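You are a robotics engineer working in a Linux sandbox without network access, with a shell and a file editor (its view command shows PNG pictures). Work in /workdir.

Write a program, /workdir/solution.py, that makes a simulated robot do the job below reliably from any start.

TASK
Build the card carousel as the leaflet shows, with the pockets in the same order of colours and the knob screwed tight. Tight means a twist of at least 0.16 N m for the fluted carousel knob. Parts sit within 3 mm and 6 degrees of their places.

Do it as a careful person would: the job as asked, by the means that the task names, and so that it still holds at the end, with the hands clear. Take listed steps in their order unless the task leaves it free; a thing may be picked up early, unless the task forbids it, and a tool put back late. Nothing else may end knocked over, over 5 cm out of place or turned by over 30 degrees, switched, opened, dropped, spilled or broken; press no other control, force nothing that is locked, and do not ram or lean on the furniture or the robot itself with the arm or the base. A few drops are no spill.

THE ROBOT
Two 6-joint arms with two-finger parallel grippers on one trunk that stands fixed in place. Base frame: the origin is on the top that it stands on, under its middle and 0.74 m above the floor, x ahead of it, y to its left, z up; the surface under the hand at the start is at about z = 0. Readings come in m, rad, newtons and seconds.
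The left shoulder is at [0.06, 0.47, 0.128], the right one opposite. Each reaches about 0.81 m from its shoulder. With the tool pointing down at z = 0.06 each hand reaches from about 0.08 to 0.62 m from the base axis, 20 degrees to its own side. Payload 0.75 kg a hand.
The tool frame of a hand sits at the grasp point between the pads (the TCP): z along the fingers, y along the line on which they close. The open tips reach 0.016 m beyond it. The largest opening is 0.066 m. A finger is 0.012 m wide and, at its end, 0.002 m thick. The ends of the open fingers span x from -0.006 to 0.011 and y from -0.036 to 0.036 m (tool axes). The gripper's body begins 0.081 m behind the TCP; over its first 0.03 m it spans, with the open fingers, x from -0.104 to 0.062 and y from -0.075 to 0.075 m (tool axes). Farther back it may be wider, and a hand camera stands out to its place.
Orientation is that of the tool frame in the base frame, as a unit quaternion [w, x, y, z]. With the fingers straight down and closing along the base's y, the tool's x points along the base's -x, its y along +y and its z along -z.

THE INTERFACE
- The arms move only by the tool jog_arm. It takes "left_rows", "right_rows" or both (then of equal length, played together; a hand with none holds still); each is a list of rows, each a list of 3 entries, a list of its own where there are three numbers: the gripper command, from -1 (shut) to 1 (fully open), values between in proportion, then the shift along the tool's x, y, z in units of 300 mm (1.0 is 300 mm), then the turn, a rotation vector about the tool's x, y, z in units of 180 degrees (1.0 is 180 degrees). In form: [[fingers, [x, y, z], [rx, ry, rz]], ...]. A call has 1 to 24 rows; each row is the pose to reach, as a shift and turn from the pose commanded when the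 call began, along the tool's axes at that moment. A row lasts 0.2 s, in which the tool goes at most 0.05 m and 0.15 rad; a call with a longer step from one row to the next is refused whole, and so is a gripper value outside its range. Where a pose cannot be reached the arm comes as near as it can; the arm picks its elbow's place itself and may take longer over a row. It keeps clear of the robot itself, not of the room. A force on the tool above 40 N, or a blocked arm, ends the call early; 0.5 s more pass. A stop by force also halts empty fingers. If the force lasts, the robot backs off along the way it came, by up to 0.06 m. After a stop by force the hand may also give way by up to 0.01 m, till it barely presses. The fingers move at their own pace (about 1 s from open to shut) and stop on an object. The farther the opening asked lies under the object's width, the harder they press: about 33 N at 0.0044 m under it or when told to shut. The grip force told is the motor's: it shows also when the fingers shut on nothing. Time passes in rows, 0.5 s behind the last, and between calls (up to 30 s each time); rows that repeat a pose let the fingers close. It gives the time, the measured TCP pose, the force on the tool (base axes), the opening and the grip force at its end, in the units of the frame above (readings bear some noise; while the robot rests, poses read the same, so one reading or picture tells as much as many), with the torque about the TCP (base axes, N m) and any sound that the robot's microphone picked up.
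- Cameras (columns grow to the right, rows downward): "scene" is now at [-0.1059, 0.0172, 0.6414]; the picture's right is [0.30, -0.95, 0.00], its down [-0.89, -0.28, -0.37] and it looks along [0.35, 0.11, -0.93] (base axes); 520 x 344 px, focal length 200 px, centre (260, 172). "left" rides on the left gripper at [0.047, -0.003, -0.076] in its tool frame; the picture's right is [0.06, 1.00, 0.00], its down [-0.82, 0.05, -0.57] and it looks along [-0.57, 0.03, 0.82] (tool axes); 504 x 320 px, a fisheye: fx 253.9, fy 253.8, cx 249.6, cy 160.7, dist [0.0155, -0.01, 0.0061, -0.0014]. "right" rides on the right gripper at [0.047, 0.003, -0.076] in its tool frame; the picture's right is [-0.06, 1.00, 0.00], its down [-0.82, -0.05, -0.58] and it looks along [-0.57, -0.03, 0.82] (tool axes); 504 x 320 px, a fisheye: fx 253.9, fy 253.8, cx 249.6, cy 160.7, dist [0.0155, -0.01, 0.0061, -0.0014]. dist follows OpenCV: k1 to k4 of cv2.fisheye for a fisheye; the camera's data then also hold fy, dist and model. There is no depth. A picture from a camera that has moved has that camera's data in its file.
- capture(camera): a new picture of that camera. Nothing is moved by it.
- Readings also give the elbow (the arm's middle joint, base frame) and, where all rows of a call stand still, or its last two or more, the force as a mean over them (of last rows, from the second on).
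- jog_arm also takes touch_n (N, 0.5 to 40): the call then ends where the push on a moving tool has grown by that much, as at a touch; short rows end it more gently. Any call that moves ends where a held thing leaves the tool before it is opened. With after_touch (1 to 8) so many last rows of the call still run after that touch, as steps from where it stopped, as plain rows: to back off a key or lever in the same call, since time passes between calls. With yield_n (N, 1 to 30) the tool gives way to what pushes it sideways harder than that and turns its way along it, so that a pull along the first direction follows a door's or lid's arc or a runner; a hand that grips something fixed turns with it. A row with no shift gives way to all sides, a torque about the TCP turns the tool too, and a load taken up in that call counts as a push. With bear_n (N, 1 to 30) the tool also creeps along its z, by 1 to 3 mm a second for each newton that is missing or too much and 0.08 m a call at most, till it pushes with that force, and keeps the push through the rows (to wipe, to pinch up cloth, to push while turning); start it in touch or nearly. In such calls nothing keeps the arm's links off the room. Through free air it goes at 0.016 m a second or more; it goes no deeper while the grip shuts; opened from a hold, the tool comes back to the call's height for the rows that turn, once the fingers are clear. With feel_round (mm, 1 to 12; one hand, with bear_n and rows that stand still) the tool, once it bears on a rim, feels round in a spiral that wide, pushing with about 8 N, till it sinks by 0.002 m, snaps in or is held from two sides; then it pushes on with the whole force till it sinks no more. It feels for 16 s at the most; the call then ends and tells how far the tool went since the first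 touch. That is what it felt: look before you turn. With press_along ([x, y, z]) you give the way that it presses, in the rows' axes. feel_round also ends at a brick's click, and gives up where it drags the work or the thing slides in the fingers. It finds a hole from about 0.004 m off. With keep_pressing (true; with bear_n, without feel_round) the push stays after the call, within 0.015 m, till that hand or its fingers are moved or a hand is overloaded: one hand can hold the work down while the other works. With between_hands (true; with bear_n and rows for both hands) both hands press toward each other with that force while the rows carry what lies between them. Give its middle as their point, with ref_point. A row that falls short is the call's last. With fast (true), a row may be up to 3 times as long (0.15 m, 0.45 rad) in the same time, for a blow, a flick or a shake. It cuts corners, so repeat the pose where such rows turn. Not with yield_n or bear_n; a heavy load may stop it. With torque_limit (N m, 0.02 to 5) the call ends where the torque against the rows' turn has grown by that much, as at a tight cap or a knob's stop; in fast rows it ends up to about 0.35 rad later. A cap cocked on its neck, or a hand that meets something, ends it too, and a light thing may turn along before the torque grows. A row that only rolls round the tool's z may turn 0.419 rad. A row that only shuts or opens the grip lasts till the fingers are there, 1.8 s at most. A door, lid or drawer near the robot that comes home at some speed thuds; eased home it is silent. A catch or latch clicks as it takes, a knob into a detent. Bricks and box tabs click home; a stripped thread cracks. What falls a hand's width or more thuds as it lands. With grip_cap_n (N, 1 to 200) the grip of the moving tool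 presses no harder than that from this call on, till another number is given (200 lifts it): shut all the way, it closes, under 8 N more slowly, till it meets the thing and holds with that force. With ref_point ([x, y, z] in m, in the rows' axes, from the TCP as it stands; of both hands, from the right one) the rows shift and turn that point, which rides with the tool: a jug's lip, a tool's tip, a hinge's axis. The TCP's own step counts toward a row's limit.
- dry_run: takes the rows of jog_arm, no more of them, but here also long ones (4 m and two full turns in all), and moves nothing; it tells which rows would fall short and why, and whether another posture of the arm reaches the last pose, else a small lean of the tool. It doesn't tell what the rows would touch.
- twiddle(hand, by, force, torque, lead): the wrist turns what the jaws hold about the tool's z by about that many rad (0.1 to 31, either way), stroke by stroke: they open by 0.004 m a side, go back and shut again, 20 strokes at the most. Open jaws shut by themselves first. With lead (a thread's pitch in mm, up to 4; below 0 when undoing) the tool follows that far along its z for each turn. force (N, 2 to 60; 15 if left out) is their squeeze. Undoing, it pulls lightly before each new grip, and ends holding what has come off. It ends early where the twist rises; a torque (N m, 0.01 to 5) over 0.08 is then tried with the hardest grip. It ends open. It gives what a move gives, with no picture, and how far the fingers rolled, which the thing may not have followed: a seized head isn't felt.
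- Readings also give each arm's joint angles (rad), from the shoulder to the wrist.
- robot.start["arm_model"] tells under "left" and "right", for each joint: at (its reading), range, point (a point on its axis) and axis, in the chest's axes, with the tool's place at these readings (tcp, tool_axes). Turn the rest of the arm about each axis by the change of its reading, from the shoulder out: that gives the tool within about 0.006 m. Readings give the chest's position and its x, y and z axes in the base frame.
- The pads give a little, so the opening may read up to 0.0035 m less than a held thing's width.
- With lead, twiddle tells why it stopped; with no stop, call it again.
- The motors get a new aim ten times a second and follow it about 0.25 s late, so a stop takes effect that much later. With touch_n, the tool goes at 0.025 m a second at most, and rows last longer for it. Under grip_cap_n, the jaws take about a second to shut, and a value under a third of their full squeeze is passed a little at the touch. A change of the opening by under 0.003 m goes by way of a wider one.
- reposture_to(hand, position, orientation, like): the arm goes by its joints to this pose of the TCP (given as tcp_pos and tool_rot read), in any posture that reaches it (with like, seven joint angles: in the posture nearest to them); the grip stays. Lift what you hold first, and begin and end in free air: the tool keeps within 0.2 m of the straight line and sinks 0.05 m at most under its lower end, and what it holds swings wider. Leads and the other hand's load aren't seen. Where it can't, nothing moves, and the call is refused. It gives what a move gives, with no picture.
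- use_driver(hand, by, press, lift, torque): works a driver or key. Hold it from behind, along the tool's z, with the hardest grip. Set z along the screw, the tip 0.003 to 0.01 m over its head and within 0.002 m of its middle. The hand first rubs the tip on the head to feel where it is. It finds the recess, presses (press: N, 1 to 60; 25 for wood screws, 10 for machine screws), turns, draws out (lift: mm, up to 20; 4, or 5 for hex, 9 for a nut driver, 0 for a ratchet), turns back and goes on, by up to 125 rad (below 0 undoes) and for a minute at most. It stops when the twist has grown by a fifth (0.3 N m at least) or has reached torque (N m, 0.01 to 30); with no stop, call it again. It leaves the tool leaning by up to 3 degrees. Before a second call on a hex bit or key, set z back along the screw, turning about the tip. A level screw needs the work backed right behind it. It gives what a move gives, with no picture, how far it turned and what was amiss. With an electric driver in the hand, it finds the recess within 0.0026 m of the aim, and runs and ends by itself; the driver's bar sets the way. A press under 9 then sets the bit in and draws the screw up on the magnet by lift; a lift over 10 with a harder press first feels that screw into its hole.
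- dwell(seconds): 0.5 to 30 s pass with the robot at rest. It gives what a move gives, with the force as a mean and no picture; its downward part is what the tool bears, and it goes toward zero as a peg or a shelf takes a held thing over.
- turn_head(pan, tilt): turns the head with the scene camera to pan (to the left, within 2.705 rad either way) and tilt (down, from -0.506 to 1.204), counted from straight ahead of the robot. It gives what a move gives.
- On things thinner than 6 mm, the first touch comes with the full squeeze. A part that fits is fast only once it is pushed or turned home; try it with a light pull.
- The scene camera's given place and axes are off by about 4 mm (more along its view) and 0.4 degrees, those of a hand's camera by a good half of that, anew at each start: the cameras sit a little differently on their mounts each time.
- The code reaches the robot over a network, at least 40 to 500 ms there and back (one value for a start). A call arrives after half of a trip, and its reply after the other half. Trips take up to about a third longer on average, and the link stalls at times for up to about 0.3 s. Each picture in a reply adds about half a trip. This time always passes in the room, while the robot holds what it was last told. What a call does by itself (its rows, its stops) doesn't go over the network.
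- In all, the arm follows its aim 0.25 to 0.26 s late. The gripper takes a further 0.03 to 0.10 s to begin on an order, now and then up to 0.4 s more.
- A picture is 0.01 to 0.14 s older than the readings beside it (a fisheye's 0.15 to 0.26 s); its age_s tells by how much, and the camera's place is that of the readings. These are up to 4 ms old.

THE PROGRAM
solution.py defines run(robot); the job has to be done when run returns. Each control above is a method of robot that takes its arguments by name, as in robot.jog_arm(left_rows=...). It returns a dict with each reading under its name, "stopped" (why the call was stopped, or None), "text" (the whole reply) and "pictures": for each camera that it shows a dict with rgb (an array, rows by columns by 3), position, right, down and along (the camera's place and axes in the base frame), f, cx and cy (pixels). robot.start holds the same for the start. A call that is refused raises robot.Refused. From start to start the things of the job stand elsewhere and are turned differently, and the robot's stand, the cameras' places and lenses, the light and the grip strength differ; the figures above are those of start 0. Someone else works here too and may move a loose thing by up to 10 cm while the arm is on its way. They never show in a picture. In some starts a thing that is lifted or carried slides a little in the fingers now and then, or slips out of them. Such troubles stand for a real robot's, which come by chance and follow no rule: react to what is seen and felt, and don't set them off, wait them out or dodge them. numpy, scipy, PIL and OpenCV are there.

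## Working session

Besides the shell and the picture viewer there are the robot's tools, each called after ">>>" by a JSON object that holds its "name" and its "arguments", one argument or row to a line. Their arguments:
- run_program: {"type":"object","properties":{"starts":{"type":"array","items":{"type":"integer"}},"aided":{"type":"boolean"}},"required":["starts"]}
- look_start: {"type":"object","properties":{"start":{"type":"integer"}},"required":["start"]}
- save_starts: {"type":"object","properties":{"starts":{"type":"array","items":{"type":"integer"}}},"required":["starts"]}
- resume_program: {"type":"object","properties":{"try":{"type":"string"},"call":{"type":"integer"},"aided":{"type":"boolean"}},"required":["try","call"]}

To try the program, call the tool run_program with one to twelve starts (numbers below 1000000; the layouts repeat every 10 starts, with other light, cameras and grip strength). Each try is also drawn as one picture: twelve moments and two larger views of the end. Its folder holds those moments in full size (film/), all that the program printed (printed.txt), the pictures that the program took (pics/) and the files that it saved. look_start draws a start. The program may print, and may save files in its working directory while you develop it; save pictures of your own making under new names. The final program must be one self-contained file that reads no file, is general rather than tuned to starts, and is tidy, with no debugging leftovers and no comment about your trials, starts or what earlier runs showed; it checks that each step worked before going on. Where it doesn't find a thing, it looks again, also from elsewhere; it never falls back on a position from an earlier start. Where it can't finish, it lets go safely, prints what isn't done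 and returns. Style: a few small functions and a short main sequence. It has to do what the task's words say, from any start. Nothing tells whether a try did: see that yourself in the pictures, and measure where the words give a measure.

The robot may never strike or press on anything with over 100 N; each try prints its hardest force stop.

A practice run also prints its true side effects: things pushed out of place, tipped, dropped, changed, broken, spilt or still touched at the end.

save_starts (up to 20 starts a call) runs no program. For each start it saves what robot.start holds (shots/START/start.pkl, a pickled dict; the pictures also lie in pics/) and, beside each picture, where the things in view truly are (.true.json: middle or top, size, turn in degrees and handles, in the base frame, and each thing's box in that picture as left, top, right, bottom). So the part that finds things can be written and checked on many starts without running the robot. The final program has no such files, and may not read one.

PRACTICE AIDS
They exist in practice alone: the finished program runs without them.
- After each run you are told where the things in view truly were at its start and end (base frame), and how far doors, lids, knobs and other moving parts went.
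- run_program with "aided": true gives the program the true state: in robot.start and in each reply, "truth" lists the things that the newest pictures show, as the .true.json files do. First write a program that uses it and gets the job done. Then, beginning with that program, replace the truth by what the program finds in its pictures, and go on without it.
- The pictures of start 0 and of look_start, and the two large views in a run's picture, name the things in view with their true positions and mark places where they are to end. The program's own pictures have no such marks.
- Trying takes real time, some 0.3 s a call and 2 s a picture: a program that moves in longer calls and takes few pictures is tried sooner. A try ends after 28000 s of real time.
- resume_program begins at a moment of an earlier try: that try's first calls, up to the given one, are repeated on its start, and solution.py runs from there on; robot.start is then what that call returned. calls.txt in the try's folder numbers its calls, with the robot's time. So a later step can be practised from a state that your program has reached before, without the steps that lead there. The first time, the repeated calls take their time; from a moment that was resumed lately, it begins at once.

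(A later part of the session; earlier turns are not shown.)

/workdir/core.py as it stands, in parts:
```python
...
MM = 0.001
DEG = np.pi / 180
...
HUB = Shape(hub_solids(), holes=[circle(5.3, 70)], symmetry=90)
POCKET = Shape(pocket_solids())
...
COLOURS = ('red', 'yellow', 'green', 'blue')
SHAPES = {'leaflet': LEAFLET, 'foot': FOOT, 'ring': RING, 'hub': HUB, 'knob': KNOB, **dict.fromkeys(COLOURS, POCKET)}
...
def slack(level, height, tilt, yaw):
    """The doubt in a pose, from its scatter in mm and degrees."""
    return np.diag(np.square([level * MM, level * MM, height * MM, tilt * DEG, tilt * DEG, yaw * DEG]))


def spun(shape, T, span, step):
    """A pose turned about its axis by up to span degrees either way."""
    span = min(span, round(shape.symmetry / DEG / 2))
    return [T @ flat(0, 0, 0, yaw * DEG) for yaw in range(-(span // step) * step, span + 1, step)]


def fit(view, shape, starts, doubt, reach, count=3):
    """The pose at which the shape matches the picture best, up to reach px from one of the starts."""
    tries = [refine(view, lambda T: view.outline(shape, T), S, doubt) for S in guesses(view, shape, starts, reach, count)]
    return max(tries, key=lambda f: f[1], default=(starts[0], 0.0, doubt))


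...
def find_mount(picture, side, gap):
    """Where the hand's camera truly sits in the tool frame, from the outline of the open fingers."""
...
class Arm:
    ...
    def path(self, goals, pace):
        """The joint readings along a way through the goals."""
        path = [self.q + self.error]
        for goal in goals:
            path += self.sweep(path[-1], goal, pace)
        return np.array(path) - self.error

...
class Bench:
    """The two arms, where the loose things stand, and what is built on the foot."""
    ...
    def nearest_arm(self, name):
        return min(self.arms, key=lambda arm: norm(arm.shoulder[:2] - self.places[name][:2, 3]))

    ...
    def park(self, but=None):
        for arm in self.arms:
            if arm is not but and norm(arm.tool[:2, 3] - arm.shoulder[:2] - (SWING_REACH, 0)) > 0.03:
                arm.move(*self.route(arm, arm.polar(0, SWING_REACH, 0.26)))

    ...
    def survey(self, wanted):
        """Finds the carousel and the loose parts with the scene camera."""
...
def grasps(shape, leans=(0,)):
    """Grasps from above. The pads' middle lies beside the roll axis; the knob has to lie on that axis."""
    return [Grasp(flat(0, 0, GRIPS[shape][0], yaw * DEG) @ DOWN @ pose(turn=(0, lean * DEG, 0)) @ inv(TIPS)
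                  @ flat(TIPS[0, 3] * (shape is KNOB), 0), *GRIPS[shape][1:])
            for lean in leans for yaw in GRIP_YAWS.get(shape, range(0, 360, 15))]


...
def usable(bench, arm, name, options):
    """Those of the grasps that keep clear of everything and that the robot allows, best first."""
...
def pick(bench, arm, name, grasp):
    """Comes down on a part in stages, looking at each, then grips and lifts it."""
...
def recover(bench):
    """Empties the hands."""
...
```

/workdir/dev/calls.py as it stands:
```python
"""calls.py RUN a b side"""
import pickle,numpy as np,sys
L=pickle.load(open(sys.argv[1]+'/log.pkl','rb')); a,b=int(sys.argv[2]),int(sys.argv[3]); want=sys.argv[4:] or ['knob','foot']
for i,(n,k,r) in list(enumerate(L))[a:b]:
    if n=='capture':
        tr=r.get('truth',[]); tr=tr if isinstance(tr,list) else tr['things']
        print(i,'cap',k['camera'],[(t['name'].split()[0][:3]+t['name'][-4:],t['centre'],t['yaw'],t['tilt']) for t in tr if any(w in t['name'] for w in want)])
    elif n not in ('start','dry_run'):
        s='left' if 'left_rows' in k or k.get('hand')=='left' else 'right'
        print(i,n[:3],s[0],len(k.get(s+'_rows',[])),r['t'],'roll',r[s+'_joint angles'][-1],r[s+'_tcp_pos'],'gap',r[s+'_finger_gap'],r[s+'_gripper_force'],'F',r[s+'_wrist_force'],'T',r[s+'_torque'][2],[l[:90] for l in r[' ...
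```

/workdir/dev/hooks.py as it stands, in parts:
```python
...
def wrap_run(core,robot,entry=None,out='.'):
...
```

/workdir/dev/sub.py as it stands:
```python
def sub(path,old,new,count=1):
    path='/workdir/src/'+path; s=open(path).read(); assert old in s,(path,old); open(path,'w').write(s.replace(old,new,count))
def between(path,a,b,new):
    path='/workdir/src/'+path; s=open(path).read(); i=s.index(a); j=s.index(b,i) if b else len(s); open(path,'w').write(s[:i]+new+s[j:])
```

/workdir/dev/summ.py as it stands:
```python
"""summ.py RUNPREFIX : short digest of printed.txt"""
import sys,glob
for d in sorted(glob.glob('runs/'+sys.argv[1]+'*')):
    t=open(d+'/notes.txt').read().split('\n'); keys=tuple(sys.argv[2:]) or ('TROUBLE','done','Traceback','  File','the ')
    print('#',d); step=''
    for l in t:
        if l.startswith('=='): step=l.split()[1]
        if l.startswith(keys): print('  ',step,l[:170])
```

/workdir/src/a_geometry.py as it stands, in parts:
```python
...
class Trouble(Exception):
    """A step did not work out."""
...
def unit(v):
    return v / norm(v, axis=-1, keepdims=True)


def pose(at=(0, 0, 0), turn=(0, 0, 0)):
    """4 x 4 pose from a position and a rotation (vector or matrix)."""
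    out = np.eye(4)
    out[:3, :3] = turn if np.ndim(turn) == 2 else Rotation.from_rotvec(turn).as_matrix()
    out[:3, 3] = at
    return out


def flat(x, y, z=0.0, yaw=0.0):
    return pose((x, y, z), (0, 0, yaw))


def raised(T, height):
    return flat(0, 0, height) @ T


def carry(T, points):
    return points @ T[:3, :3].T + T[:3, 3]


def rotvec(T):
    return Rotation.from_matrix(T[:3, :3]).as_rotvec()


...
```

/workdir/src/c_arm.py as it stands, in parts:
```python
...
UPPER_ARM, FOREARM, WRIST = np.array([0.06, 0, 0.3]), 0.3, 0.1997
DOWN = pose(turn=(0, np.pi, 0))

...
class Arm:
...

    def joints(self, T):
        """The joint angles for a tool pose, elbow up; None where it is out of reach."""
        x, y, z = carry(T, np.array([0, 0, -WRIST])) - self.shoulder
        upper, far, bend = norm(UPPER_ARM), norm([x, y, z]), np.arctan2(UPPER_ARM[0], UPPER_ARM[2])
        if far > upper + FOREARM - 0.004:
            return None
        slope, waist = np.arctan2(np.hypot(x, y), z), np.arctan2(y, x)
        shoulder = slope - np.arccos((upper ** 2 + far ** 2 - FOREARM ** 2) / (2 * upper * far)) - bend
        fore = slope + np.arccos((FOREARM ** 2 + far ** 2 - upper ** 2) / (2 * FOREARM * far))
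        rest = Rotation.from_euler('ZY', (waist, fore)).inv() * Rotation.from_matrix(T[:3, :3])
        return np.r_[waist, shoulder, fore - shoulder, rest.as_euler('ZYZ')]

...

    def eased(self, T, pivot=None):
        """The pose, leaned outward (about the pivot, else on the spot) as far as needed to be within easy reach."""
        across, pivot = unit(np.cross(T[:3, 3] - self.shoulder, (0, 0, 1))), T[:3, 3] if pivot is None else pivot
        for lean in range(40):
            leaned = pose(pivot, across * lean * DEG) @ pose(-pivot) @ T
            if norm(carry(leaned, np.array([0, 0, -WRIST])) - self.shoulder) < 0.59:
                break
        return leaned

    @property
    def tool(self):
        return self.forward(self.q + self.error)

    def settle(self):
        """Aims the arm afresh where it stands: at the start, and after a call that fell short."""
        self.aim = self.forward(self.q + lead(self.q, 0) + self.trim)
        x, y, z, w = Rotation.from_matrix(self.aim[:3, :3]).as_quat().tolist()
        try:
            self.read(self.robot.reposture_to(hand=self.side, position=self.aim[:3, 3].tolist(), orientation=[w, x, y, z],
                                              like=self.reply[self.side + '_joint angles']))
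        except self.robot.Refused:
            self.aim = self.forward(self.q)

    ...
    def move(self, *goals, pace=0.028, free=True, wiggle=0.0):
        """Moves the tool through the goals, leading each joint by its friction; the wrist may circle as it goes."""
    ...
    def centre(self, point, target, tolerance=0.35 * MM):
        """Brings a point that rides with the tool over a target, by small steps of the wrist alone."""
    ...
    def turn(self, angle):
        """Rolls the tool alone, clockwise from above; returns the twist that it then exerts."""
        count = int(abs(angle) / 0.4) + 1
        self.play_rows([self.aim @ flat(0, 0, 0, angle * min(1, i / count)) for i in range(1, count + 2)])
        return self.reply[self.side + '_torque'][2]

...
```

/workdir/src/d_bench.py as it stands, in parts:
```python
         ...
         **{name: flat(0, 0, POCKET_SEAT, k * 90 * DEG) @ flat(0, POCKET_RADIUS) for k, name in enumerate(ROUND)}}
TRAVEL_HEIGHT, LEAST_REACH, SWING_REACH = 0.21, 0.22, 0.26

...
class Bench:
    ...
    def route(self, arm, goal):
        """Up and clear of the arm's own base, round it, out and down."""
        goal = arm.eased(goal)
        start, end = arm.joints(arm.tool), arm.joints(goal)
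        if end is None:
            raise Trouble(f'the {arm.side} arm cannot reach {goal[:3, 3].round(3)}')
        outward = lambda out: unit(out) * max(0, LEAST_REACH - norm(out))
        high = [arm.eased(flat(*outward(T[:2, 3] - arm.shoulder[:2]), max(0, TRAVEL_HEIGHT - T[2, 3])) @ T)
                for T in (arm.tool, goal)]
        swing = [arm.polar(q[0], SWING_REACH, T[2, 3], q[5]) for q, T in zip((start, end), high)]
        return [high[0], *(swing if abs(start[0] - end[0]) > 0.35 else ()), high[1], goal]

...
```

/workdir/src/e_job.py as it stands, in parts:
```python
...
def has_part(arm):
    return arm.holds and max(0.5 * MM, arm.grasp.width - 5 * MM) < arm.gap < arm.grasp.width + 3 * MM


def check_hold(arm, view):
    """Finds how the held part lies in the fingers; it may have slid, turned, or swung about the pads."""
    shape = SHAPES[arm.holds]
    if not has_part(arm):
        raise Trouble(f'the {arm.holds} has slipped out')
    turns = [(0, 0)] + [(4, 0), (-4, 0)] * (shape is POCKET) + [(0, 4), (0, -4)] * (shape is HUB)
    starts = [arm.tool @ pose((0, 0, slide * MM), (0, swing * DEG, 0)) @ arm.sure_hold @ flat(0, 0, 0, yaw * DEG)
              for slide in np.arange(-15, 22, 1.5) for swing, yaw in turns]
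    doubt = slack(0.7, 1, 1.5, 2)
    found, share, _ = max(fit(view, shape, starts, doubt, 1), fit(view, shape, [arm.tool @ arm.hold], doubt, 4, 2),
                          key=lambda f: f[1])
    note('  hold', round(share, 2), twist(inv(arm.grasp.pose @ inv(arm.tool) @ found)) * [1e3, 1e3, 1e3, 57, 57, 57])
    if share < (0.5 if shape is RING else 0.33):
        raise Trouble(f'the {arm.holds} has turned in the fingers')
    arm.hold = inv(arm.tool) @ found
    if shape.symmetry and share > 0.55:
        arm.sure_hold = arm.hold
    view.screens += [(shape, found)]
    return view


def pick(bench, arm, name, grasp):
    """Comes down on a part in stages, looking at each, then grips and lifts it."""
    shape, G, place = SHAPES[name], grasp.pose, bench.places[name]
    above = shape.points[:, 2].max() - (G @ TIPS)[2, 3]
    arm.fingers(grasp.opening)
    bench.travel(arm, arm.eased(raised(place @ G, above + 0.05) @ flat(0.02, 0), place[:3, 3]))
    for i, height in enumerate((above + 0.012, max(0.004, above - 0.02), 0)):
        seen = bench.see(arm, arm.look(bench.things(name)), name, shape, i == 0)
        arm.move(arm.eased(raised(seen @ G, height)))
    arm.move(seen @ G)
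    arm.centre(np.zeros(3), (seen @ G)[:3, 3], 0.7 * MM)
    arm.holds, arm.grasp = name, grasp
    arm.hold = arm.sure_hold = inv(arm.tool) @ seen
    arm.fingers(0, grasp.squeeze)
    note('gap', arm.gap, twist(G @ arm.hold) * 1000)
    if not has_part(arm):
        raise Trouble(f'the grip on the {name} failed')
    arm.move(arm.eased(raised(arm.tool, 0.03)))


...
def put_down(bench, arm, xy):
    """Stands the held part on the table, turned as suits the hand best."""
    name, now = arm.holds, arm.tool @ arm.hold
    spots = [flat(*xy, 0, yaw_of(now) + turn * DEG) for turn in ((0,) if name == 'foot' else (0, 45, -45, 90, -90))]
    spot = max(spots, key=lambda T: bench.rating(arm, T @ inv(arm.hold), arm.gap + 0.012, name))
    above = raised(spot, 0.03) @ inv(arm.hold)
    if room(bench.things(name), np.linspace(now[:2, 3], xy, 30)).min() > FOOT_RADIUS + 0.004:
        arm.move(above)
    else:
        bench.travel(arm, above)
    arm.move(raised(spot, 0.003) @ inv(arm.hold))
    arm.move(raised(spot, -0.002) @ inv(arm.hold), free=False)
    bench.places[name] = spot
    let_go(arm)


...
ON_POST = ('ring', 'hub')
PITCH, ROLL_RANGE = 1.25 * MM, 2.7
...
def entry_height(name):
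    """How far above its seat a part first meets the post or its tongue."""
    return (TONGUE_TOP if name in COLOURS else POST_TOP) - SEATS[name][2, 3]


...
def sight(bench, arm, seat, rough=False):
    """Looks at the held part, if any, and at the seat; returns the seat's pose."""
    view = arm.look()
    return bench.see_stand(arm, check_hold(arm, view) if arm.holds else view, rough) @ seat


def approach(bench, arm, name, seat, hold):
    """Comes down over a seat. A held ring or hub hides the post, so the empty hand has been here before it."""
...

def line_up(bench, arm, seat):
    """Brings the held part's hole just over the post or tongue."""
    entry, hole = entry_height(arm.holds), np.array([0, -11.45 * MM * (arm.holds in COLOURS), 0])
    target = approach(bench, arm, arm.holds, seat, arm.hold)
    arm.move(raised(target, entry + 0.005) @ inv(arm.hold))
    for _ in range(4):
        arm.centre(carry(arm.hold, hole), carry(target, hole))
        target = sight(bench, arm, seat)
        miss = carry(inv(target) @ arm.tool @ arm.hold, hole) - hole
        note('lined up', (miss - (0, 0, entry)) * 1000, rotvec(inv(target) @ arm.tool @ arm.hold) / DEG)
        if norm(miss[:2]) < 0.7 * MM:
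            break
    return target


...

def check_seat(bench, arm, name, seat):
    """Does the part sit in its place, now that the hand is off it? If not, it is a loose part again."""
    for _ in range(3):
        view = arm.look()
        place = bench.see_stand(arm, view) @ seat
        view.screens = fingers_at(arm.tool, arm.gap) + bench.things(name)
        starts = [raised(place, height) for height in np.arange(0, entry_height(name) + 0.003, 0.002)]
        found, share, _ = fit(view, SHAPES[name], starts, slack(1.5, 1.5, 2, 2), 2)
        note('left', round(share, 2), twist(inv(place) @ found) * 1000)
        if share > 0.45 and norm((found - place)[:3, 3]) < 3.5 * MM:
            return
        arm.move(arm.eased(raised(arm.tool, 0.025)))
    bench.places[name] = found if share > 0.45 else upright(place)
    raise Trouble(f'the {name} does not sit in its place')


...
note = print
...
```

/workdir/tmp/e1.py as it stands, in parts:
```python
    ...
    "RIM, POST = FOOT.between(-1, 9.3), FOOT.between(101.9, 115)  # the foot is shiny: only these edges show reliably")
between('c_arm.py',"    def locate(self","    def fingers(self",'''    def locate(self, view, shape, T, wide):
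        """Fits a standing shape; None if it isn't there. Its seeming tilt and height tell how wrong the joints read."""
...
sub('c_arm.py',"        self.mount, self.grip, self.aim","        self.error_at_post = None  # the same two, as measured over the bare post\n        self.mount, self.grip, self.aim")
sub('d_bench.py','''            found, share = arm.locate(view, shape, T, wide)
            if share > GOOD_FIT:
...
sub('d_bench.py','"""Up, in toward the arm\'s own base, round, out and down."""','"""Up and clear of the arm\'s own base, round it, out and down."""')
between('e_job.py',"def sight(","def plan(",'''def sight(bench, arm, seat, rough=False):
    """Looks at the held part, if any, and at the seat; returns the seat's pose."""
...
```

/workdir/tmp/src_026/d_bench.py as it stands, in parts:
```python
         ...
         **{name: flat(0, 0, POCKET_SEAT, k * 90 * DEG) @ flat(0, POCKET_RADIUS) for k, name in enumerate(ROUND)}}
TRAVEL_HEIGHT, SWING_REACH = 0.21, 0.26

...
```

>>> {"name": "save_starts", "arguments": {
  "starts": [40,41,42,43,44,45,47,48,49,50,51,52,53,54,55,56,57,58,59,60]
}}

```text
shots/40: start.pkl, pics/000_scene.true.json, pics/000_right.true.json, pics/000_left.true.json
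shots/41: start.pkl, pics/000_scene.true.json, pics/000_right.true.json, pics/000_left.true.json
shots/42: start.pkl, pics/000_scene.true.json, pics/000_right.true.json, pics/000_left.true.json
shots/43: start.pkl, pics/000_scene.true.json, pics/000_right.true.json, pics/000_left.true.json
shots/44: start.pkl, pics/000_scene.true.json, pics/000_right.true.json, pics/000_left.true.json
shots/45: start.pkl, pics/000_scene.true.json, pics/000_right.true.json, pics/000_left.true.json
shots/47: start.pkl, pics/000_scene.true.json, pics/000_right.true.json, pics/000_left.true.json
shots/48: start.pkl, pics/000_scene.true.json, pics/000_right.true.json, pics/000_left.true.json
shots/49: start.pkl, pics/000_scene.true.json, pics/000_right.true.json, pics/000_left.true.json
shots/50: start.pkl, pics/000_scene.true.json, pics/000_right.true.json, pics/000_left.true.json
shots/51: start.pkl, pics/000_scene.true.json, pics/000_right.true.json, pics/000_left.true.json
shots/52: start.pkl, pics/000_scene.true.json, pics/000_right.true.json, pics/000_left.true.json
shots/53: start.pkl, pics/000_scene.true.json, pics/000_right.true.json, pics/000_left.true.json
shots/54: start.pkl, pics/000_scene.true.json, pics/000_right.true.json, pics/000_left.true.json
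shots/55: start.pkl, pics/000_scene.true.json, pics/000_right.true.json, pics/000_left.true.json
shots/56: start.pkl, pics/000_scene.true.json, pics/000_right.true.json, pics/000_left.true.json
shots/57: start.pkl, pics/000_scene.true.json, pics/000_right.true.json, pics/000_left.true.json
shots/58: start.pkl, pics/000_scene.true.json, pics/000_right.true.json, pics/000_left.true.json
shots/59: start.pkl, pics/000_scene.true.json, pics/000_right.true.json, pics/000_left.true.json
shots/60: start.pkl, pics/000_scene.true.json, pics/000_right.true.json, pics/000_left.true.json
```

```bash
cd /workdir; cat > tmp/e2.py <<'E'
from sub import *
between('c_arm.py',"    def joints(self","    def eased(",'''    def stretch(self, T):
        """From the shoulder to the wrist, at a tool pose."""
        return carry(T, np.array([0, 0, -WRIST])) - self.shoulder

    def joints(self, T):
        """The joint angles for a tool pose, elbow up."""
        (x, y, z), upper, bend = self.stretch(T), norm(UPPER_ARM), np.arctan2(UPPER_ARM[0], UPPER_ARM[2])
        far = min(norm([x, y, z]), upper + FOREARM - 1e-6)
        slope, waist = np.arctan2(np.hypot(x, y), z), np.arctan2(y, x)
        shoulder = slope - np.arccos((upper ** 2 + far ** 2 - FOREARM ** 2) / (2 * upper * far)) - bend
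        fore = slope + np.arccos((FOREARM ** 2 + far ** 2 - upper ** 2) / (2 * FOREARM * far))
        rest = Rotation.from_euler('ZY', (waist, fore)).inv() * Rotation.from_matrix(T[:3, :3])
        return np.r_[waist, shoulder, fore - shoulder, rest.as_euler('ZYZ')]

    def reserve(self, T):
        """How far the joints are from their limits at a tool pose (rad); below 0 where it is out of reach."""
        q = self.joints(T)
        return -1 if norm(self.stretch(T)) > FULL_STRETCH else np.min([q - self.limits[0], self.limits[1] - q])

''')
sub('c_arm.py',"if norm(carry(leaned, np.array([0, 0, -WRIST])) - self.shoulder) < 0.59:","if norm(self.stretch(leaned)) < EASY_STRETCH:")
sub('c_arm.py',"DOWN = pose(","EASY_STRETCH, FULL_STRETCH = 0.59, 0.602\nDOWN = pose(")
sub('d_bench.py','''        if end is None:
            raise Trouble(f'the {arm.side} arm cannot reach {goal[:3, 3].round(3)}')
''','')
between('d_bench.py',"        outward = lambda","        swing = ","        high = [arm.lifted(T, max(0, TRAVEL_HEIGHT - T[2, 3])) for T in (arm.tool, goal)]\n")
sub('d_bench.py',"TRAVEL_HEIGHT, LEAST_REACH, SWING_REACH = 0.21, 0.22, 0.26","TRAVEL_HEIGHT, SWING_REACH = 0.21, 0.26")
sub('c_arm.py',"    @property\n",'''    def lifted(self, T, height):
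        """The pose raised, and drawn away from the arm's own base if it is close to that."""
        out = T[:2, 3] - self.shoulder[:2]
        return self.eased(flat(*unit(out) * np.clip(0.22 - norm(out), 0, height / 2), height) @ T)

    @property
''')
sub('e_job.py',"""failed')
    arm.move(arm.eased(raised(arm.tool, 0.03)))""","""failed')
    arm.move(arm.lifted(arm.tool, 0.03))""")
between('e_job.py',"    turns = [(0, 0)]","    note('  hold'",'''    moved = lambda hold, slide, swing, yaw: (arm.tool @ pose((0, 0, slide * MM), (0, swing * DEG, 0)) @ hold
                                             @ flat(0, 0, 0, yaw * DEG))
    turns = [(0, 0)] + [(4, 0), (-4, 0)] * (shape is POCKET) + [(0, 4), (0, -4)] * (shape is HUB)
    starts = [moved(arm.sure_hold, slide, *turn) for slide in np.arange(-15, 22, 1.5) for turn in turns]
    starts += [moved(arm.hold, 0, swing, yaw) for swing in range(-8, 9, 4) for yaw in range(-12, 13, 4) if shape is HUB]
    doubt = slack(0.7, 1, 1.5, 2)
    found, share, _ = max(fit(view, shape, starts, doubt, 1), fit(view, shape, [arm.tool @ arm.hold], doubt, 4, 2),
                          key=lambda f: f[1])
''')
sub('e_job.py',"        found, share, _ = fit(view, SHAPES[name], starts, slack(1.5, 1.5, 2, 2), 2)",
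"        starts += spun(HUB, place, 45, 3) if name == 'hub' else []\n        found, share, _ = fit(view, SHAPES[name], starts, slack(1.5, 1.5, 2, 2), 2)")
E
PYTHONPATH=dev python tmp/e2.py && sh build.sh && python -c "import core" && cat tmp/t_plan.py | head -50; grep -n "is None" src/*.py
```

```text
import sys,pickle,json,time; sys.path[:0]=['.','dev']
import core
from core import *
np.set_printoptions(precision=0,suppress=True,linewidth=200)
class R:
    Refused=KeyError
    def dry_run(s,**k): return {'text':''}
def layout(i):
    r=R(); r.start=pickle.load(open(f'shots/{i}/start.pkl','rb')); b=Bench(r); tr={}
    for a in b.arms: a.aim=a.tool
    for j in range(i,40,10):
        for t in json.load(open(f'shots/{j}/pics/000_scene.true.json'))['things']:
            for n in SHAPES:
                if n in t['name']: tr[n]=t
    for n,t in tr.items(): b.places[n]=flat(*t['centre'][:2],0,(t['yaw']+(180 if n in COLOURS else 0))*DEG)
    v=View(r.start['pictures']['scene']); b.places['leaflet']=find_leaflet(v)
    return b
def shift(b,name,xy=None):
    xy=free_spot(b,b.nearest_arm(name),name) if xy is None else xy
    print('   shift',name,xy*1000); b.places[name]=flat(*xy,0,yaw_of(b.places[name]))
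core.shift=shift
if __name__=='__main__':
  for i in range(10):
    b=layout(i); t0=time.time(); any(set_foot(b) for _ in range(4)); line=[]
    for n in STEPS:
        turn_seats(b,n); seats=[SEATS[n]@flat(0,0,0,y) for y in np.arange(0,359*DEG,SHAPES[n].symmetry or 15*DEG)]; arm,G=plan(b,n,seats)
        line.append(f"{n[:3]}:{arm.side[0]} {b.rating(arm,b.places[n]@G.pose,G.opening,n)*1000:.0f}/{max(seat_rating(b,arm,n,s,inv(G.pose)) for s in seats)*1000:.0f}")
        del b.places[n]; b.built.append(n)
    print(i,*line,'%.1fs'%(time.time()-t0))
src/b_vision.py:12:        self.camera = self.told if camera is None else camera
src/b_vision.py:30:        return cv2.remap(self.image if image is None else image, pixels[..., 0], pixels[..., 1],
src/b_vision.py:70:    prior, stiffness = T if prior is None else prior, inv(doubt)
src/c_arm.py:63:        across, pivot = unit(np.cross(T[:3, 3] - self.shoulder, (0, 0, 1))), T[:3, 3] if pivot is None else pivot
src/e_job.py:125:            put_down(bench, arm, free_spot(bench, arm, name) if xy is None else xy)
```

>>> {"name": "run_program", "arguments": {
  "starts": [33,38,35,32,43],
  "aided": true
}}

```text
start 33: the program ran to its end; ended at 262 s after 123 calls; force stops 0; side effects: none; picture: runs/029_start33/film.png
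truly, at the start (base frame, m): carousel foot middle [0.186, 0.058, 0.057], turned -10.0 degrees; white thrust ring middle [0.204, -0.337, 0.004], turned -40.0 degrees; grey carousel hub middle [0.064, 0.304, 0.035], turned -61.0 degrees; red card pocket middle [0.202, -0.136, 0.025], turned 105.0 degrees; yellow card pocket middle [0.191, 0.298, 0.025], turned -92.0 degrees; blue card pocket middle [0.348, 0.278, 0.025], turned -90.0 degrees; green card pocket middle [0.057, -0.328, 0.025], turned -167.0 degrees; fluted carousel knob middle [0.05, -0.117, 0.014], turned -1.0 degrees
truly, at the end (base frame, m): carousel foot middle [0.182, 0.019, 0.057], turned -8.0 degrees; white thrust ring middle [0.183, 0.019, 0.026], turned 9.0 degrees; grey carousel hub middle [0.182, 0.019, 0.066], turned -31.0 degrees; red card pocket middle [0.202, -0.136, 0.025], turned 105.0 degrees; yellow card pocket middle [0.191, 0.298, 0.025], turned -92.0 degrees; blue card pocket middle [0.348, 0.278, 0.025], turned -90.0 degrees; green card pocket middle [0.057, -0.328, 0.025], turned -167.0 degrees; fluted carousel knob middle [0.05, -0.117, 0.014], turned -1.0 degrees
done True

start 38: the program ran to its end; ended at 260 s after 132 calls; force stops 0; side effects: none; picture: runs/029_start38/film.png
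truly, at the start (base frame, m): carousel foot middle [0.15, -0.042, 0.057], turned 70.0 degrees; white thrust ring middle [-0.056, 0.24, 0.004], turned 49.0 degrees; grey carousel hub middle [0.216, -0.272, 0.035], turned -15.0 degrees; red card pocket middle [0.205, 0.177, 0.025], turned -170.0 degrees; yellow card pocket middle [0.076, -0.315, 0.025], turned -106.0 degrees; blue card pocket middle [-0.006, -0.24, 0.025], turned -80.0 degrees; green card pocket middle [0.278, 0.325, 0.025], turned 94.0 degrees; fluted carousel knob middle [0.011, 0.162, 0.014], turned -154.0 degrees
truly, at the end (base frame, m): carousel foot middle [0.179, -0.016, 0.057], turned 70.0 degrees; white thrust ring middle [0.179, -0.016, 0.026], turned 82.0 degrees; grey carousel hub middle [0.179, -0.016, 0.066], turned 43.0 degrees; red card pocket middle [0.205, 0.177, 0.025], turned -170.0 degrees; yellow card pocket middle [0.076, -0.315, 0.025], turned -106.0 degrees; blue card pocket middle [-0.006, -0.24, 0.025], turned -80.0 degrees; green card pocket middle [0.278, 0.325, 0.025], turned 94.0 degrees; fluted carousel knob middle [0.011, 0.162, 0.014], turned -154.0 degrees
done True

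start 35: the program ran to its end; ended at 271 s after 105 calls; force stops 0; side effects: none; picture: runs/029_start35/film.png
truly, at the start (base frame, m): carousel foot middle [0.21, 0.004, 0.057], turned -179.0 degrees; white thrust ring middle [0.242, -0.209, 0.004], turned 31.0 degrees; grey carousel hub middle [0.006, 0.154, 0.035], turned 143.0 degrees; red card pocket middle [0.098, -0.263, 0.025], turned -155.0 degrees; yellow card pocket middle [0.232, 0.374, 0.025], turned -24.0 degrees; blue card pocket middle [0.176, 0.174, 0.025], turned -107.0 degrees; green card pocket middle [0.155, -0.139, 0.025], turned 146.0 degrees; fluted carousel knob middle [0.036, -0.096, 0.014], turned -9.0 degrees
truly, at the end (base frame, m): carousel foot middle [0.21, 0.004, 0.057], turned -179.0 degrees; white thrust ring middle [0.211, 0.004, 0.026], turned 10.0 degrees; grey carousel hub middle [0.211, 0.004, 0.066], turned -132.0 degrees; red card pocket middle [0.098, -0.263, 0.025], turned -155.0 degrees; yellow card pocket middle [0.232, 0.374, 0.025], turned -24.0 degrees; blue card pocket middle [0.176, 0.174, 0.025], turned -107.0 degrees; green card pocket middle [0.155, -0.139, 0.025], turned 146.0 degrees; fluted carousel knob middle [0.036, -0.096, 0.014], turned -9.0 degrees; leaflet middle [0.429, -0.102, 0.133], turned -89.0 degrees
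done True

start 32: the program ran to its end; ended at 430 s after 214 calls; force stops 0; side effects: none; picture: runs/029_start32/film.png
truly, at the start (base frame, m): carousel foot middle [0.164, -0.053, 0.057], turned -43.0 degrees; white thrust ring middle [0.29, -0.251, 0.004], turned -36.0 degrees; grey carousel hub middle [0.063, 0.257, 0.035], turned 176.0 degrees; red card pocket middle [0.078, -0.238, 0.025], turned 122.0 degrees; yellow card pocket middle [0.261, 0.379, 0.025], turned 161.0 degrees; blue card pocket middle [0.151, 0.124, 0.025], turned 130.0 degrees; green card pocket middle [0.134, -0.345, 0.025], turned -165.0 degrees; fluted carousel knob middle [-0.017, -0.253, 0.014], turned 155.0 degrees; leaflet middle [0.48, -0.005, 0.133], turned -99.0 degrees
truly, at the end (base frame, m): carousel foot middle [0.179, -0.015, 0.057], turned -42.0 degrees; white thrust ring middle [0.179, -0.014, 0.026], turned -82.0 degrees; grey carousel hub middle [0.179, -0.014, 0.066], turned 136.0 degrees; red card pocket middle [0.078, -0.238, 0.025], turned 122.0 degrees; yellow card pocket middle [0.261, 0.379, 0.025], turned 161.0 degrees; blue card pocket middle [0.151, 0.124, 0.025], turned 130.0 degrees; green card pocket middle [0.134, -0.345, 0.025], turned -165.0 degrees; fluted carousel knob middle [-0.017, -0.253, 0.014], turned 155.0 degrees
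done True

start 43: the program ran to its end; ended at 409 s after 179 calls; force stops 0; side effects: none; picture: runs/029_start43/film.png
truly, at the start (base frame, m): carousel foot middle [0.186, 0.058, 0.057], turned -10.0 degrees; white thrust ring middle [0.204, -0.337, 0.004], turned -40.0 degrees; grey carousel hub middle [0.064, 0.304, 0.035], turned -61.0 degrees; red card pocket middle [0.202, -0.136, 0.025], turned 105.0 degrees; yellow card pocket middle [0.191, 0.298, 0.025], turned -92.0 degrees; blue card pocket middle [0.348, 0.278, 0.025], turned -90.0 degrees; green card pocket middle [0.057, -0.328, 0.025], turned -167.0 degrees; fluted carousel knob middle [0.05, -0.117, 0.014], turned -1.0 degrees
truly, at the end (base frame, m): carousel foot middle [0.188, 0.019, 0.057], turned -11.0 degrees; white thrust ring middle [0.189, 0.019, 0.026], turned -3.0 degrees; grey carousel hub middle [0.189, 0.019, 0.066], turned -26.0 degrees; red card pocket middle [0.202, -0.136, 0.025], turned 105.0 degrees; yellow card pocket middle [0.191, 0.298, 0.025], turned -92.0 degrees; blue card pocket middle [0.348, 0.278, 0.025], turned -90.0 degrees; green card pocket middle [0.057, -0.328, 0.025], turned -167.0 degrees; fluted carousel knob middle [0.05, -0.117, 0.014], turned -1.0 degrees
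TROUBLE 13 the foot is not where it was
TROUBLE 122 the hub has not gone on
done True
```

```bash
cd /workdir; for s in 33 43; do echo "### $s"; awk '/^== hub/{p=1} /^== green/{p=0} p' runs/029_start$s/notes.txt | grep -v "^carousel\|not to be" | cut -c1-120 | sed ':a;N;$!ba;s/\n  lag/ L/g'; done; python dev/summ.py 029 left | tr '\n' ' ' | sed 's/# /\n/g'; echo; python dev/calls.py runs/029_start43 85 123 hub foot | grep -v "jog l 2 " | cut -c1-190
```

```text
### 33
== hub 75
post 0.82 [71. 43. 82. 50.] [-0.1 -0.1  0. ] 0.0
post 0.8 [80. 67. 38. 47.] [ 0.  0. -0.] 0.0
gap 0.0235 [ 0.2  0.3 -0.4  2.7  0.9  1. ]
  hold 0.77 [-0.3 -0.6  0.3 -0.2 -0.1 -0.2]
  hold 0.79 [-0.5 -0.7  4.1 -0.3 -0.  -4.2]
  hold 0.75 [-0.5 -0.6  4.1 -0.2  0.  -4.1]
  hold 0.78 [-0.5 -0.6  4.  -0.2 -0.1 -4.1]
lined up [0.  0.2 5.9] [-0.   0.3  0.1] L 5.0 L -2.0
  hold 0.71 [-1.5 -1.4  3.5 -1.2  1.  -8.5]
stage [  1.3  -0.6 -10.6] L 1.3 L -1.1 L -1.4 L -0.8 L -0.7 L 1.7 L 4.6 L 7.5 L 10.4
post 0.8 [80. 44. 47. 44.] [ 0.1 -0.1  0. ] 0.1
left 0.76 [ -0.   -0.    1.6  -0.3   1.4 247.5]
done True
### 43
== hub 93
post 0.71 [71. 48. 32. 54.] [-0.   0.2  0. ] 0.0
post 0.73 [73. 43. 73. 44.] [ 0.  0. -0.] 0.0
gap 0.0231 [ 0.3  0.4 -0.3  2.9  0.3  1.5]
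  hold 0.77 [-0.1 -0.2  0.1 -0.  -0.1 -0.2]
  hold 0.78 [-0.2 -0.3  0.4 -0.3  0.  -0.4]
  hold 0.75 [-0.2 -0.3  0.2 -0.2 -0.1 -0.4]
  hold 0.76 [-0.2 -0.3  0.2 -0.2 -0.1 -0.3]
lined up [-0.  -0.   4.7] [-0.  0. -0.] L 7.5 L 9.5
  hold 0.79 [-1.  -1.4 -1.3 -1.2  0.7 -1.6]
stage [ 1.9 -2.   1.9]
TROUBLE 122 the hub has not gone on
== hub 130
post 0.78 [78. 53. 27. 49.] [-0.  -0.1 -0. ] 0.0
post 0.75 [75. 72. 34. 60.] [ 0.  -0.1 -0. ] 0.1
gap 0.0231 [ 0.6  0.5 -0.3  1.3 -2.  -3.3]
  hold 0.8 [-0.3 -0.2  0.3  0.1 -0.1  0.1]
  hold 0.78 [-0.3 -0.4  0.4 -0.2 -0.  -0.1]
  hold 0.75 [-0.2 -0.4  0.4 -0.1 -0.1  0. ]
  hold 0.78 [-0.3 -0.4  0.5 -0.2 -0.  -0. ]
lined up [-0.5 -0.2  5.3] [-0.1 -0.  -0.1] L 7.1 L 8.5 L -0.6
  hold 0.78 [-0.9 -1.6 -1.9 -1.5  0.7 -3.3]
stage [  1.    1.3 -10.3] L 0.5 L -0.6 L -0.7 L 0.4 L 1.0 L 1.7 L 4.5 L 7.5
post 0.78 [78. 56. 43. 40.] [-0.1 -0.2 -0.2] 0.4
left 0.78 [  0.5  -0.6   1.4  -2.6   1.2 334.5]
done True

runs/029_start32    ring left 0.96 [ 0.5 -0.2  2.7  4.   1.1 -0.1]    hub left 0.7 [-0.6 -0.3  2.  -8.2 -3.8 19.5] 
runs/029_start33    ring left 0.98 [-0.2 -0.4  1.6  2.4  0.3 -0.2]    hub left 0.76 [ -0.   -0.    1.6  -0.3   1.4 247.5] 
runs/029_start35    ring left 0.97 [ 0.8 -0.7  2.3 -0.3  0.5  0.1]    hub left 0.8 [ 0.9 -1.1  2.  -3.8 -3.3  7.7] 
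runs/029_start38    ring left 0.94 [-0.4 -0.1  1.8 13.8  3.3 -0.3]    hub left 0.75 [-0.2 -0.6  1.2  2.3 -1.6 -2.3] 
runs/029_start43    ring left 0.94 [-0.8 -1.4  3.1  2.  -5.7  0.1]    hub left 0.78 [  0.5  -0.6   1.4  -2.6   1.2 334.5] 
85 jog r 4 186.8 roll -0.026 [0.1965, 0.0146, 0.0438] gap 0.0307 18.6 F [0.3, 4.8, 5.4] T -0.03 
86 jog r 4 188.4 roll -0.019 [0.1964, 0.015, 0.0431] gap 0.0306 17.4 F [-1.9, -1.3, 6.9] T -0.03 
87 jog r 3 190.1 roll -0.021 [0.1972, 0.0163, 0.0431] gap 0.0426 0.0 F [-0.4, 0.7, 5.3] T -0.04 
88 jog r 5 192.0 roll -0.021 [0.1982, 0.0176, 0.0729] gap 0.0426 0.0 F [-0.4, 1.4, -1.7] T -0.04 
89 cap right [('carfoot', [0.188, 0.019, 0.057], -11.0, 0), ('gre hub', [0.064, 0.304, 0.035], -61.0, 0)]
90 jog r 24 198.8 roll -0.014 [0.1795, -0.2488, 0.2225] gap 0.0426 0.0 F [-0.6, 1.7, -7.6] T -0.02 
91 jog r 18 203.3 roll 0.007 [0.313, -0.4635, 0.2619] gap 0.0426 0.0 F [1.8, 1.6, -0.3] T 0.0 
92 cap scene [('carfoot', [0.188, 0.019, 0.057], -11.0, 0), ('gre hub', [0.064, 0.304, 0.035], -61.0, 0)]
94 jog l 3 210.2 roll -0.002 [0.3293, 0.4738, 0.2597] gap 0.0444 0.1 F [2.9, 0.3, 1.8] T 0.02 
95 jog l 24 215.9 roll -0.276 [0.1489, 0.1614, 0.2164] gap 0.0444 0.0 F [-2.1, 9.8, -5.8] T 0.0 
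96 jog l 13 219.4 roll -0.279 [0.192, 0.0036, 0.2163] gap 0.0444 0.2 F [0.2, 1.1, -2.8] T -0.03 
97 cap left [('carfoot', [0.188, 0.019, 0.057], -11.0, 0), ('gre hub', [0.064, 0.304, 0.035], -61.0, 0)]
98 jog l 5 222.2 roll -0.26 [0.1832, 0.0049, 0.1877] gap 0.0444 0.1 F [-0.1, -1.5, -0.9] T 0.01 
99 cap left [('carfoot', [0.188, 0.019, 0.057], -11.0, 0), ('gre hub', [0.064, 0.304, 0.035], -61.0, 0)]
100 jog l 3 224.4 roll -0.26 [0.1835, 0.0049, 0.188] gap 0.0444 0.1 F [0.6, -1.8, -1.2] T -0.01 
101 jog l 21 229.6 roll -0.349 [0.0751, 0.3051, 0.1347] gap 0.0444 0.0 F [-2.2, 0.9, 0.0] T 0.05 
102 cap left [('carfoot', [0.188, 0.019, 0.057], -11.0, 0), ('gre hub', [0.064, 0.304, 0.035], -61.0, 0)]
103 jog l 6 233.9 roll -0.237 [0.0579, 0.2876, 0.0979] gap 0.0444 0.1 F [-0.8, 0.4, -2.7] T 0.01 
104 cap left [('carfoot', [0.188, 0.019, 0.057], -11.0, 0), ('gre hub', [0.064, 0.304, 0.035], -61.0, 0)]
105 jog l 5 236.6 roll -0.243 [0.0576, 0.2883, 0.0669] gap 0.0444 0.1 F [0.9, -3.2, -0.2] T -0.02 
106 cap left [('carfoot', [0.188, 0.019, 0.057], -11.0, 0), ('gre hub', [0.064, 0.304, 0.035], -61.0, 0)]
107 jog l 4 239.0 roll -0.234 [0.0576, 0.2879, 0.0631] gap 0.0444 0.0 F [-0.3, -0.7, 0.4] T 0.02 
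108 jog l 4 240.7 roll -0.241 [0.0576, 0.288, 0.0628] gap 0.0444 0.1 F [-1.1, -0.5, -0.4] T 0.03 
109 jog l 3 242.6 roll -0.237 [0.057, 0.2884, 0.0626] gap 0.0231 33.3 F [-0.8, -0.7, 0.5] T 0.02 
110 jog l 5 244.5 roll -0.244 [0.0575, 0.2734, 0.0931] gap 0.0231 32.7 F [0.6, -4.3, -0.1] T 0.05 
111 cap left [('carfoot', [0.188, 0.019, 0.057], -11.0, 0), ('gre hub', [0.063, 0.29, 0.065], -61.0, 0)]
112 jog l 22 251.1 roll -0.271 [0.1851, 0.0039, 0.2127] gap 0.0231 33.2 F [2.0, -14.3, 5.8] T -0.02 
113 cap left [('carfoot', [0.188, 0.019, 0.057], -11.0, 0), ('gre hub', [0.19, 0.02, 0.187], -45.0, 1)]
114 jog l 5 254.4 roll -0.269 [0.1845, 0.0043, 0.1848] gap 0.0231 33.1 F [-0.5, 4.6, -4.5] T -0.05 
115 cap left [('carfoot', [0.188, 0.019, 0.057], -11.0, 0), ('gre hub', [0.19, 0.02, 0.16], -45.0, 0)]
116 jog l 4 257.4 roll -0.267 [0.1836, 0.0044, 0.1767] gap 0.0231 33.1 F [-0.3, 1.1, -3.7] T -0.05 
118 cap left [('carfoot', [0.188, 0.019, 0.057], -11.0, 0), ('gre hub', [0.189, 0.02, 0.152], -45.0, 0)]
119 jog l 22 265.3 roll -0.267 [0.1858, 0.0041, 0.1738] gap 0.0231 33.4 F [0.5, 1.3, 1.3] T 0.0 
120 jog l 21 270.4 roll -0.271 [0.186, 0.0039, 0.1729] gap 0.0231 33.0 F [1.0, -4.3, 7.1] T -0.03 
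121 cap left [('carfoot', [0.188, 0.019, 0.057], -11.0, 0), ('gre hub', [0.191, 0.019, 0.149], -44.0, 1)]
122 jog l 20 276.6 roll 0.014 [0.0597, 0.1602, 0.0883] gap 0.0231 32.6 F [-1.1, 1.2, -2.0] T -0.01 
```

```bash
cd /workdir; cat > dev/stage.py <<'E'
import sys,glob,re,numpy as np,collections
for group in sys.argv[1:]:
    S=collections.defaultdict(list)
    for d in sum((glob.glob('runs/'+p+'*') for p in group.split(',')),[]):
        for l in open(d+'/notes.txt'):
            if l.startswith('=='): n=l.split()[1]; n='pocket' if n in('red','green','blue','yellow') else n
            if l.startswith('stage'): S[n].append([float(x) for x in re.findall(r'-?\d+\.?\d*',l)])
    for n,v in S.items():
        v=np.array(v); r=np.hypot(v[:,0],v[:,1]); print(group,n,len(v),'lateral med %.1f p90 %.1f max %.1f'%(np.median(r),np.percentile(r,90),r.max()),'y max %.1f'%abs(v[:,1]).max(),'z',np.sort(v[:,2])[::-1][:4])
E
python dev/stage.py 024,026 027,029
```

```text
024,026 ring 16 lateral med 0.8 p90 1.3 max 1.8 y max 1.6 z [-5.  -5.6 -5.7 -5.8]
024,026 hub 19 lateral med 0.9 p90 1.6 max 2.2 y max 2.1 z [ 8.6  1.9  1.4 -4.4]
024,026 pocket 64 lateral med 0.5 p90 0.9 max 1.0 y max 0.7 z [-4.4 -4.9 -4.9 -5.1]
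024,026 knob 16 lateral med 0.7 p90 0.8 max 0.9 y max 0.9 z [-3.6 -3.8 -4.  -4. ]
027,029 ring 16 lateral med 1.0 p90 2.1 max 2.4 y max 2.3 z [-4.8 -5.7 -5.9 -6.2]
027,029 hub 17 lateral med 1.5 p90 1.9 max 2.8 y max 2.0 z [ 1.9 -5.7 -5.8 -6.8]
```

```bash
cd /workdir; cat > tmp/e3.py <<'E'
from sub import *
between('e_job.py',"def line_up(","def check_seat(",'''def line_up(bench, arm, seat, target):
    """Brings the held part's hole just over the post or tongue; returns the seat's pose."""
    entry, hole = entry_height(arm.holds), np.array([0, -11.45 * MM * (arm.holds in COLOURS), 0])
    arm.move(raised(target, entry + 0.005) @ inv(arm.hold))
    for _ in range(4):
        arm.centre(carry(arm.hold, hole), carry(target, hole))
        target = sight(bench, arm, seat)
        miss = carry(inv(target) @ arm.held, hole) - hole
        note('lined up', (miss - (0, 0, entry)) * 1000, rotvec(inv(target) @ arm.held) / DEG)
        if norm(miss[:2]) < 0.7 * MM:
            break
    return target


def lower(arm, target, end):
    """Lowers the held part in short steps, till it is so high over the target or goes no farther."""
    height = lambda: (arm.held - target)[2, 3]
    goal = height()
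    while end + 1.5 * MM < height() < goal + 7 * MM and has_part(arm):
        goal = max(goal - 0.013, min(end, goal - 0.003))
        arm.move(raised(target, goal) @ inv(arm.hold), pace=0.008, free=False)
        note('  lag', round((height() - goal) * 1000, 1))


def thread_on(bench, arm, seat):
    """Puts the held part a little way on the post or tongue, and checks that it has gone on."""
    name, entry = arm.holds, entry_height(arm.holds)
    target = approach(bench, arm, name, seat, arm.hold)
    for _ in range(3):
        bench.places[name] = target = line_up(bench, arm, seat, target)
        lower(arm, raised(arm.held, (target - arm.held)[2, 3]), entry - 6 * MM)
        target = sight(bench, arm, seat)
        offset = (inv(target) @ arm.held)[:3, 3]
        note('stage', (offset - (0, 0, entry)) * 1000)
        if offset[2] < entry - 2 * MM and norm(offset[:2]) < 3 * MM:
            return target
    raise Trouble(f'the {name} has not gone on')


def insert(bench, arm, seat):
    """Takes the held part down to its seat; the knob, till its thread has taken."""
    target = thread_on(bench, arm, seat)
    if arm.holds == 'knob':
        return arm.turn(min(2, ROLL_RANGE - arm.q[5]))
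    if arm.holds == 'hub':  # its bore would catch on the shoulder under the thread
        arm.move(raised(target, entry_height('hub') - 0.022) @ inv(arm.hold), pace=0.0006, free=False, wiggle=0.012)
    lower(arm, target, 0)


''')
sub('e_job.py',"< 3.5 * MM:","< (6 if name in ON_POST else 3.5) * MM:")
sub('e_job.py',"name, now = arm.holds, arm.tool @ arm.hold","name, now = arm.holds, arm.held")
sub('e_job.py',"[arm.tool @ arm.hold], doubt","[arm.held], doubt")
sub('c_arm.py',"    def settle(self):",'''    @property
    def held(self):
        return self.tool @ self.hold

    def settle(self):''')
E
PYTHONPATH=dev python tmp/e3.py && sh build.sh && python -c "import core"; cat dev/devlib.py
```

```text
import numpy as np, pickle, os, sys
from scipy.spatial.transform import Rotation as Rot
def quat(q): return Rot.from_quat([q[1],q[2],q[3],q[0]]).as_matrix()
def toquat(R):
    q=Rot.from_matrix(R).as_quat(); return [float(q[3]),*map(float,q[:3])]
def rv(v): return Rot.from_rotvec(v).as_matrix()
def down(yaw,lean=0):
    """camera sits behind, looks toward heading yaw; lean>0 tips the fingers toward the camera side"""
    return rv([0,0,yaw])@np.diag([-1.,1,-1])@rv([0,lean,0])
class Logged:
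    def __init__(s,robot,before=lambda:0):
        s._b=before; s._r=robot; s.start=robot.start; s.Refused=robot.Refused; s.log=[('start',{},robot.start)]
    def __getattr__(s,n):
        def f(**k):
            s._b(); r=getattr(s._r,n)(**k); s.log.append((n,k,r)); return r
        return f
    def save(s): pickle.dump(s.log,open('log.pkl','wb'))
class Arm:
    def __init__(s,robot,side):
        s.r=robot; s.side=side; s.last=robot.start
        s.p=np.array(robot.start[side+'_tcp_pos']); s.R=quat(robot.start[side+'_tool_rot']); s.g=1
    def read(s): return np.array(s.last[s.side+'_tcp_pos']),quat(s.last[s.side+'_tool_rot'])
    def go(s,p=None,R=None,g=None,step=0.04,hold=2,**k):
        p=s.p if p is None else np.array(p,float); R=s.R if R is None else R
        if g is not None: s.g=g
        w=Rot.from_matrix(s.R.T@R).as_rotvec()
        n=max(1,int(np.ceil(max(np.linalg.norm(p-s.p)/step,np.linalg.norm(w)/0.14))))
        poses=[(s.p+(p-s.p)*i/n,s.R@rv(w*i/n)) for i in range(1,n+1)]; poses+=poses[-1:]*hold
        for i in range(0,len(poses),20):
            ch=poses[i:i+20]
            rows=[[float(s.g),(s.R.T@(a-s.p)/0.3).tolist(),(Rot.from_matrix(s.R.T@b).as_rotvec()/np.pi).tolist()] for a,b in ch]
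            s.last=s.r.jog_arm(**{s.side+'_rows':rows},**k); s.p,s.R=ch[-1]
            if s.last['stopped']:
                print('STOP',s.last['stopped']); s.p,s.R=s.read(); break
        a,b=s.read()
        e=np.linalg.norm(a-s.p)
        if e>0.02: print('far off',a,s.p,s.last['text'][:300])
        return s.last
    def jump(s,p,R):
        s.last=s.r.reposture_to(hand=s.side,position=list(map(float,p)),orientation=toquat(R)); s.p=np.array(p,float); s.R=R
    def snap(s): return s.r.capture(camera=s.side)
```

```bash
cd /workdir; cat > solution.py <<'E'
import sys; sys.path[:0]=['/workdir/dev','/workdir']
import core,hooks
from core import *
def entry(robot):
    bench=Bench(robot)
    for arm in bench.arms:
        arm.mount=find_mount(robot.start['pictures'][arm.side],arm.side,arm.gap)[0]; arm.settle()
    robot.turn_head(pan=0,tilt=1.2)
    rng=np.random.default_rng(int(robot.start['left_tcp_pos'][0]*1e4))
    for rnd in range(2):
      for name in ('knob','ring','red','yellow','green','blue','hub'):
        try:
            recover(bench); bench.survey(name); arm=bench.nearest_arm(name)
            g=next(usable(bench,arm,name,grasps(SHAPES[name])),None)
            if g is None: continue
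            pick(bench,arm,name,g); h=(0.02,0.15)[rnd]; at=arm.held[:2,3]
            d=unit(bench.places['foot'][:2,3]-at)
            arm.move(arm.eased(raised(flat(*(-d*0.04*rnd))@arm.tool,h)))
            arm.holds=None; arm.grip=float((arm.gap+0.008)/0.033-1)
            arm.move(arm.eased(flat(*d*0.07*rnd,0.005)@arm.tool))
            bench.park(); tr=robot.capture(camera='scene')['truth']; tr=tr if isinstance(tr,list) else tr['things']
            t=[t for t in tr if name in t['name']]
            print(name,h,len(robot.log)-1,[(np.round((t['centre'][:2]-at)*1000),t['centre'][2],t['tilt']) for t in t])
        except Trouble as e: print(name,'skip')
def run(robot): hooks.wrap_run(core,robot,entry)
E
```

```text
(no output)
```

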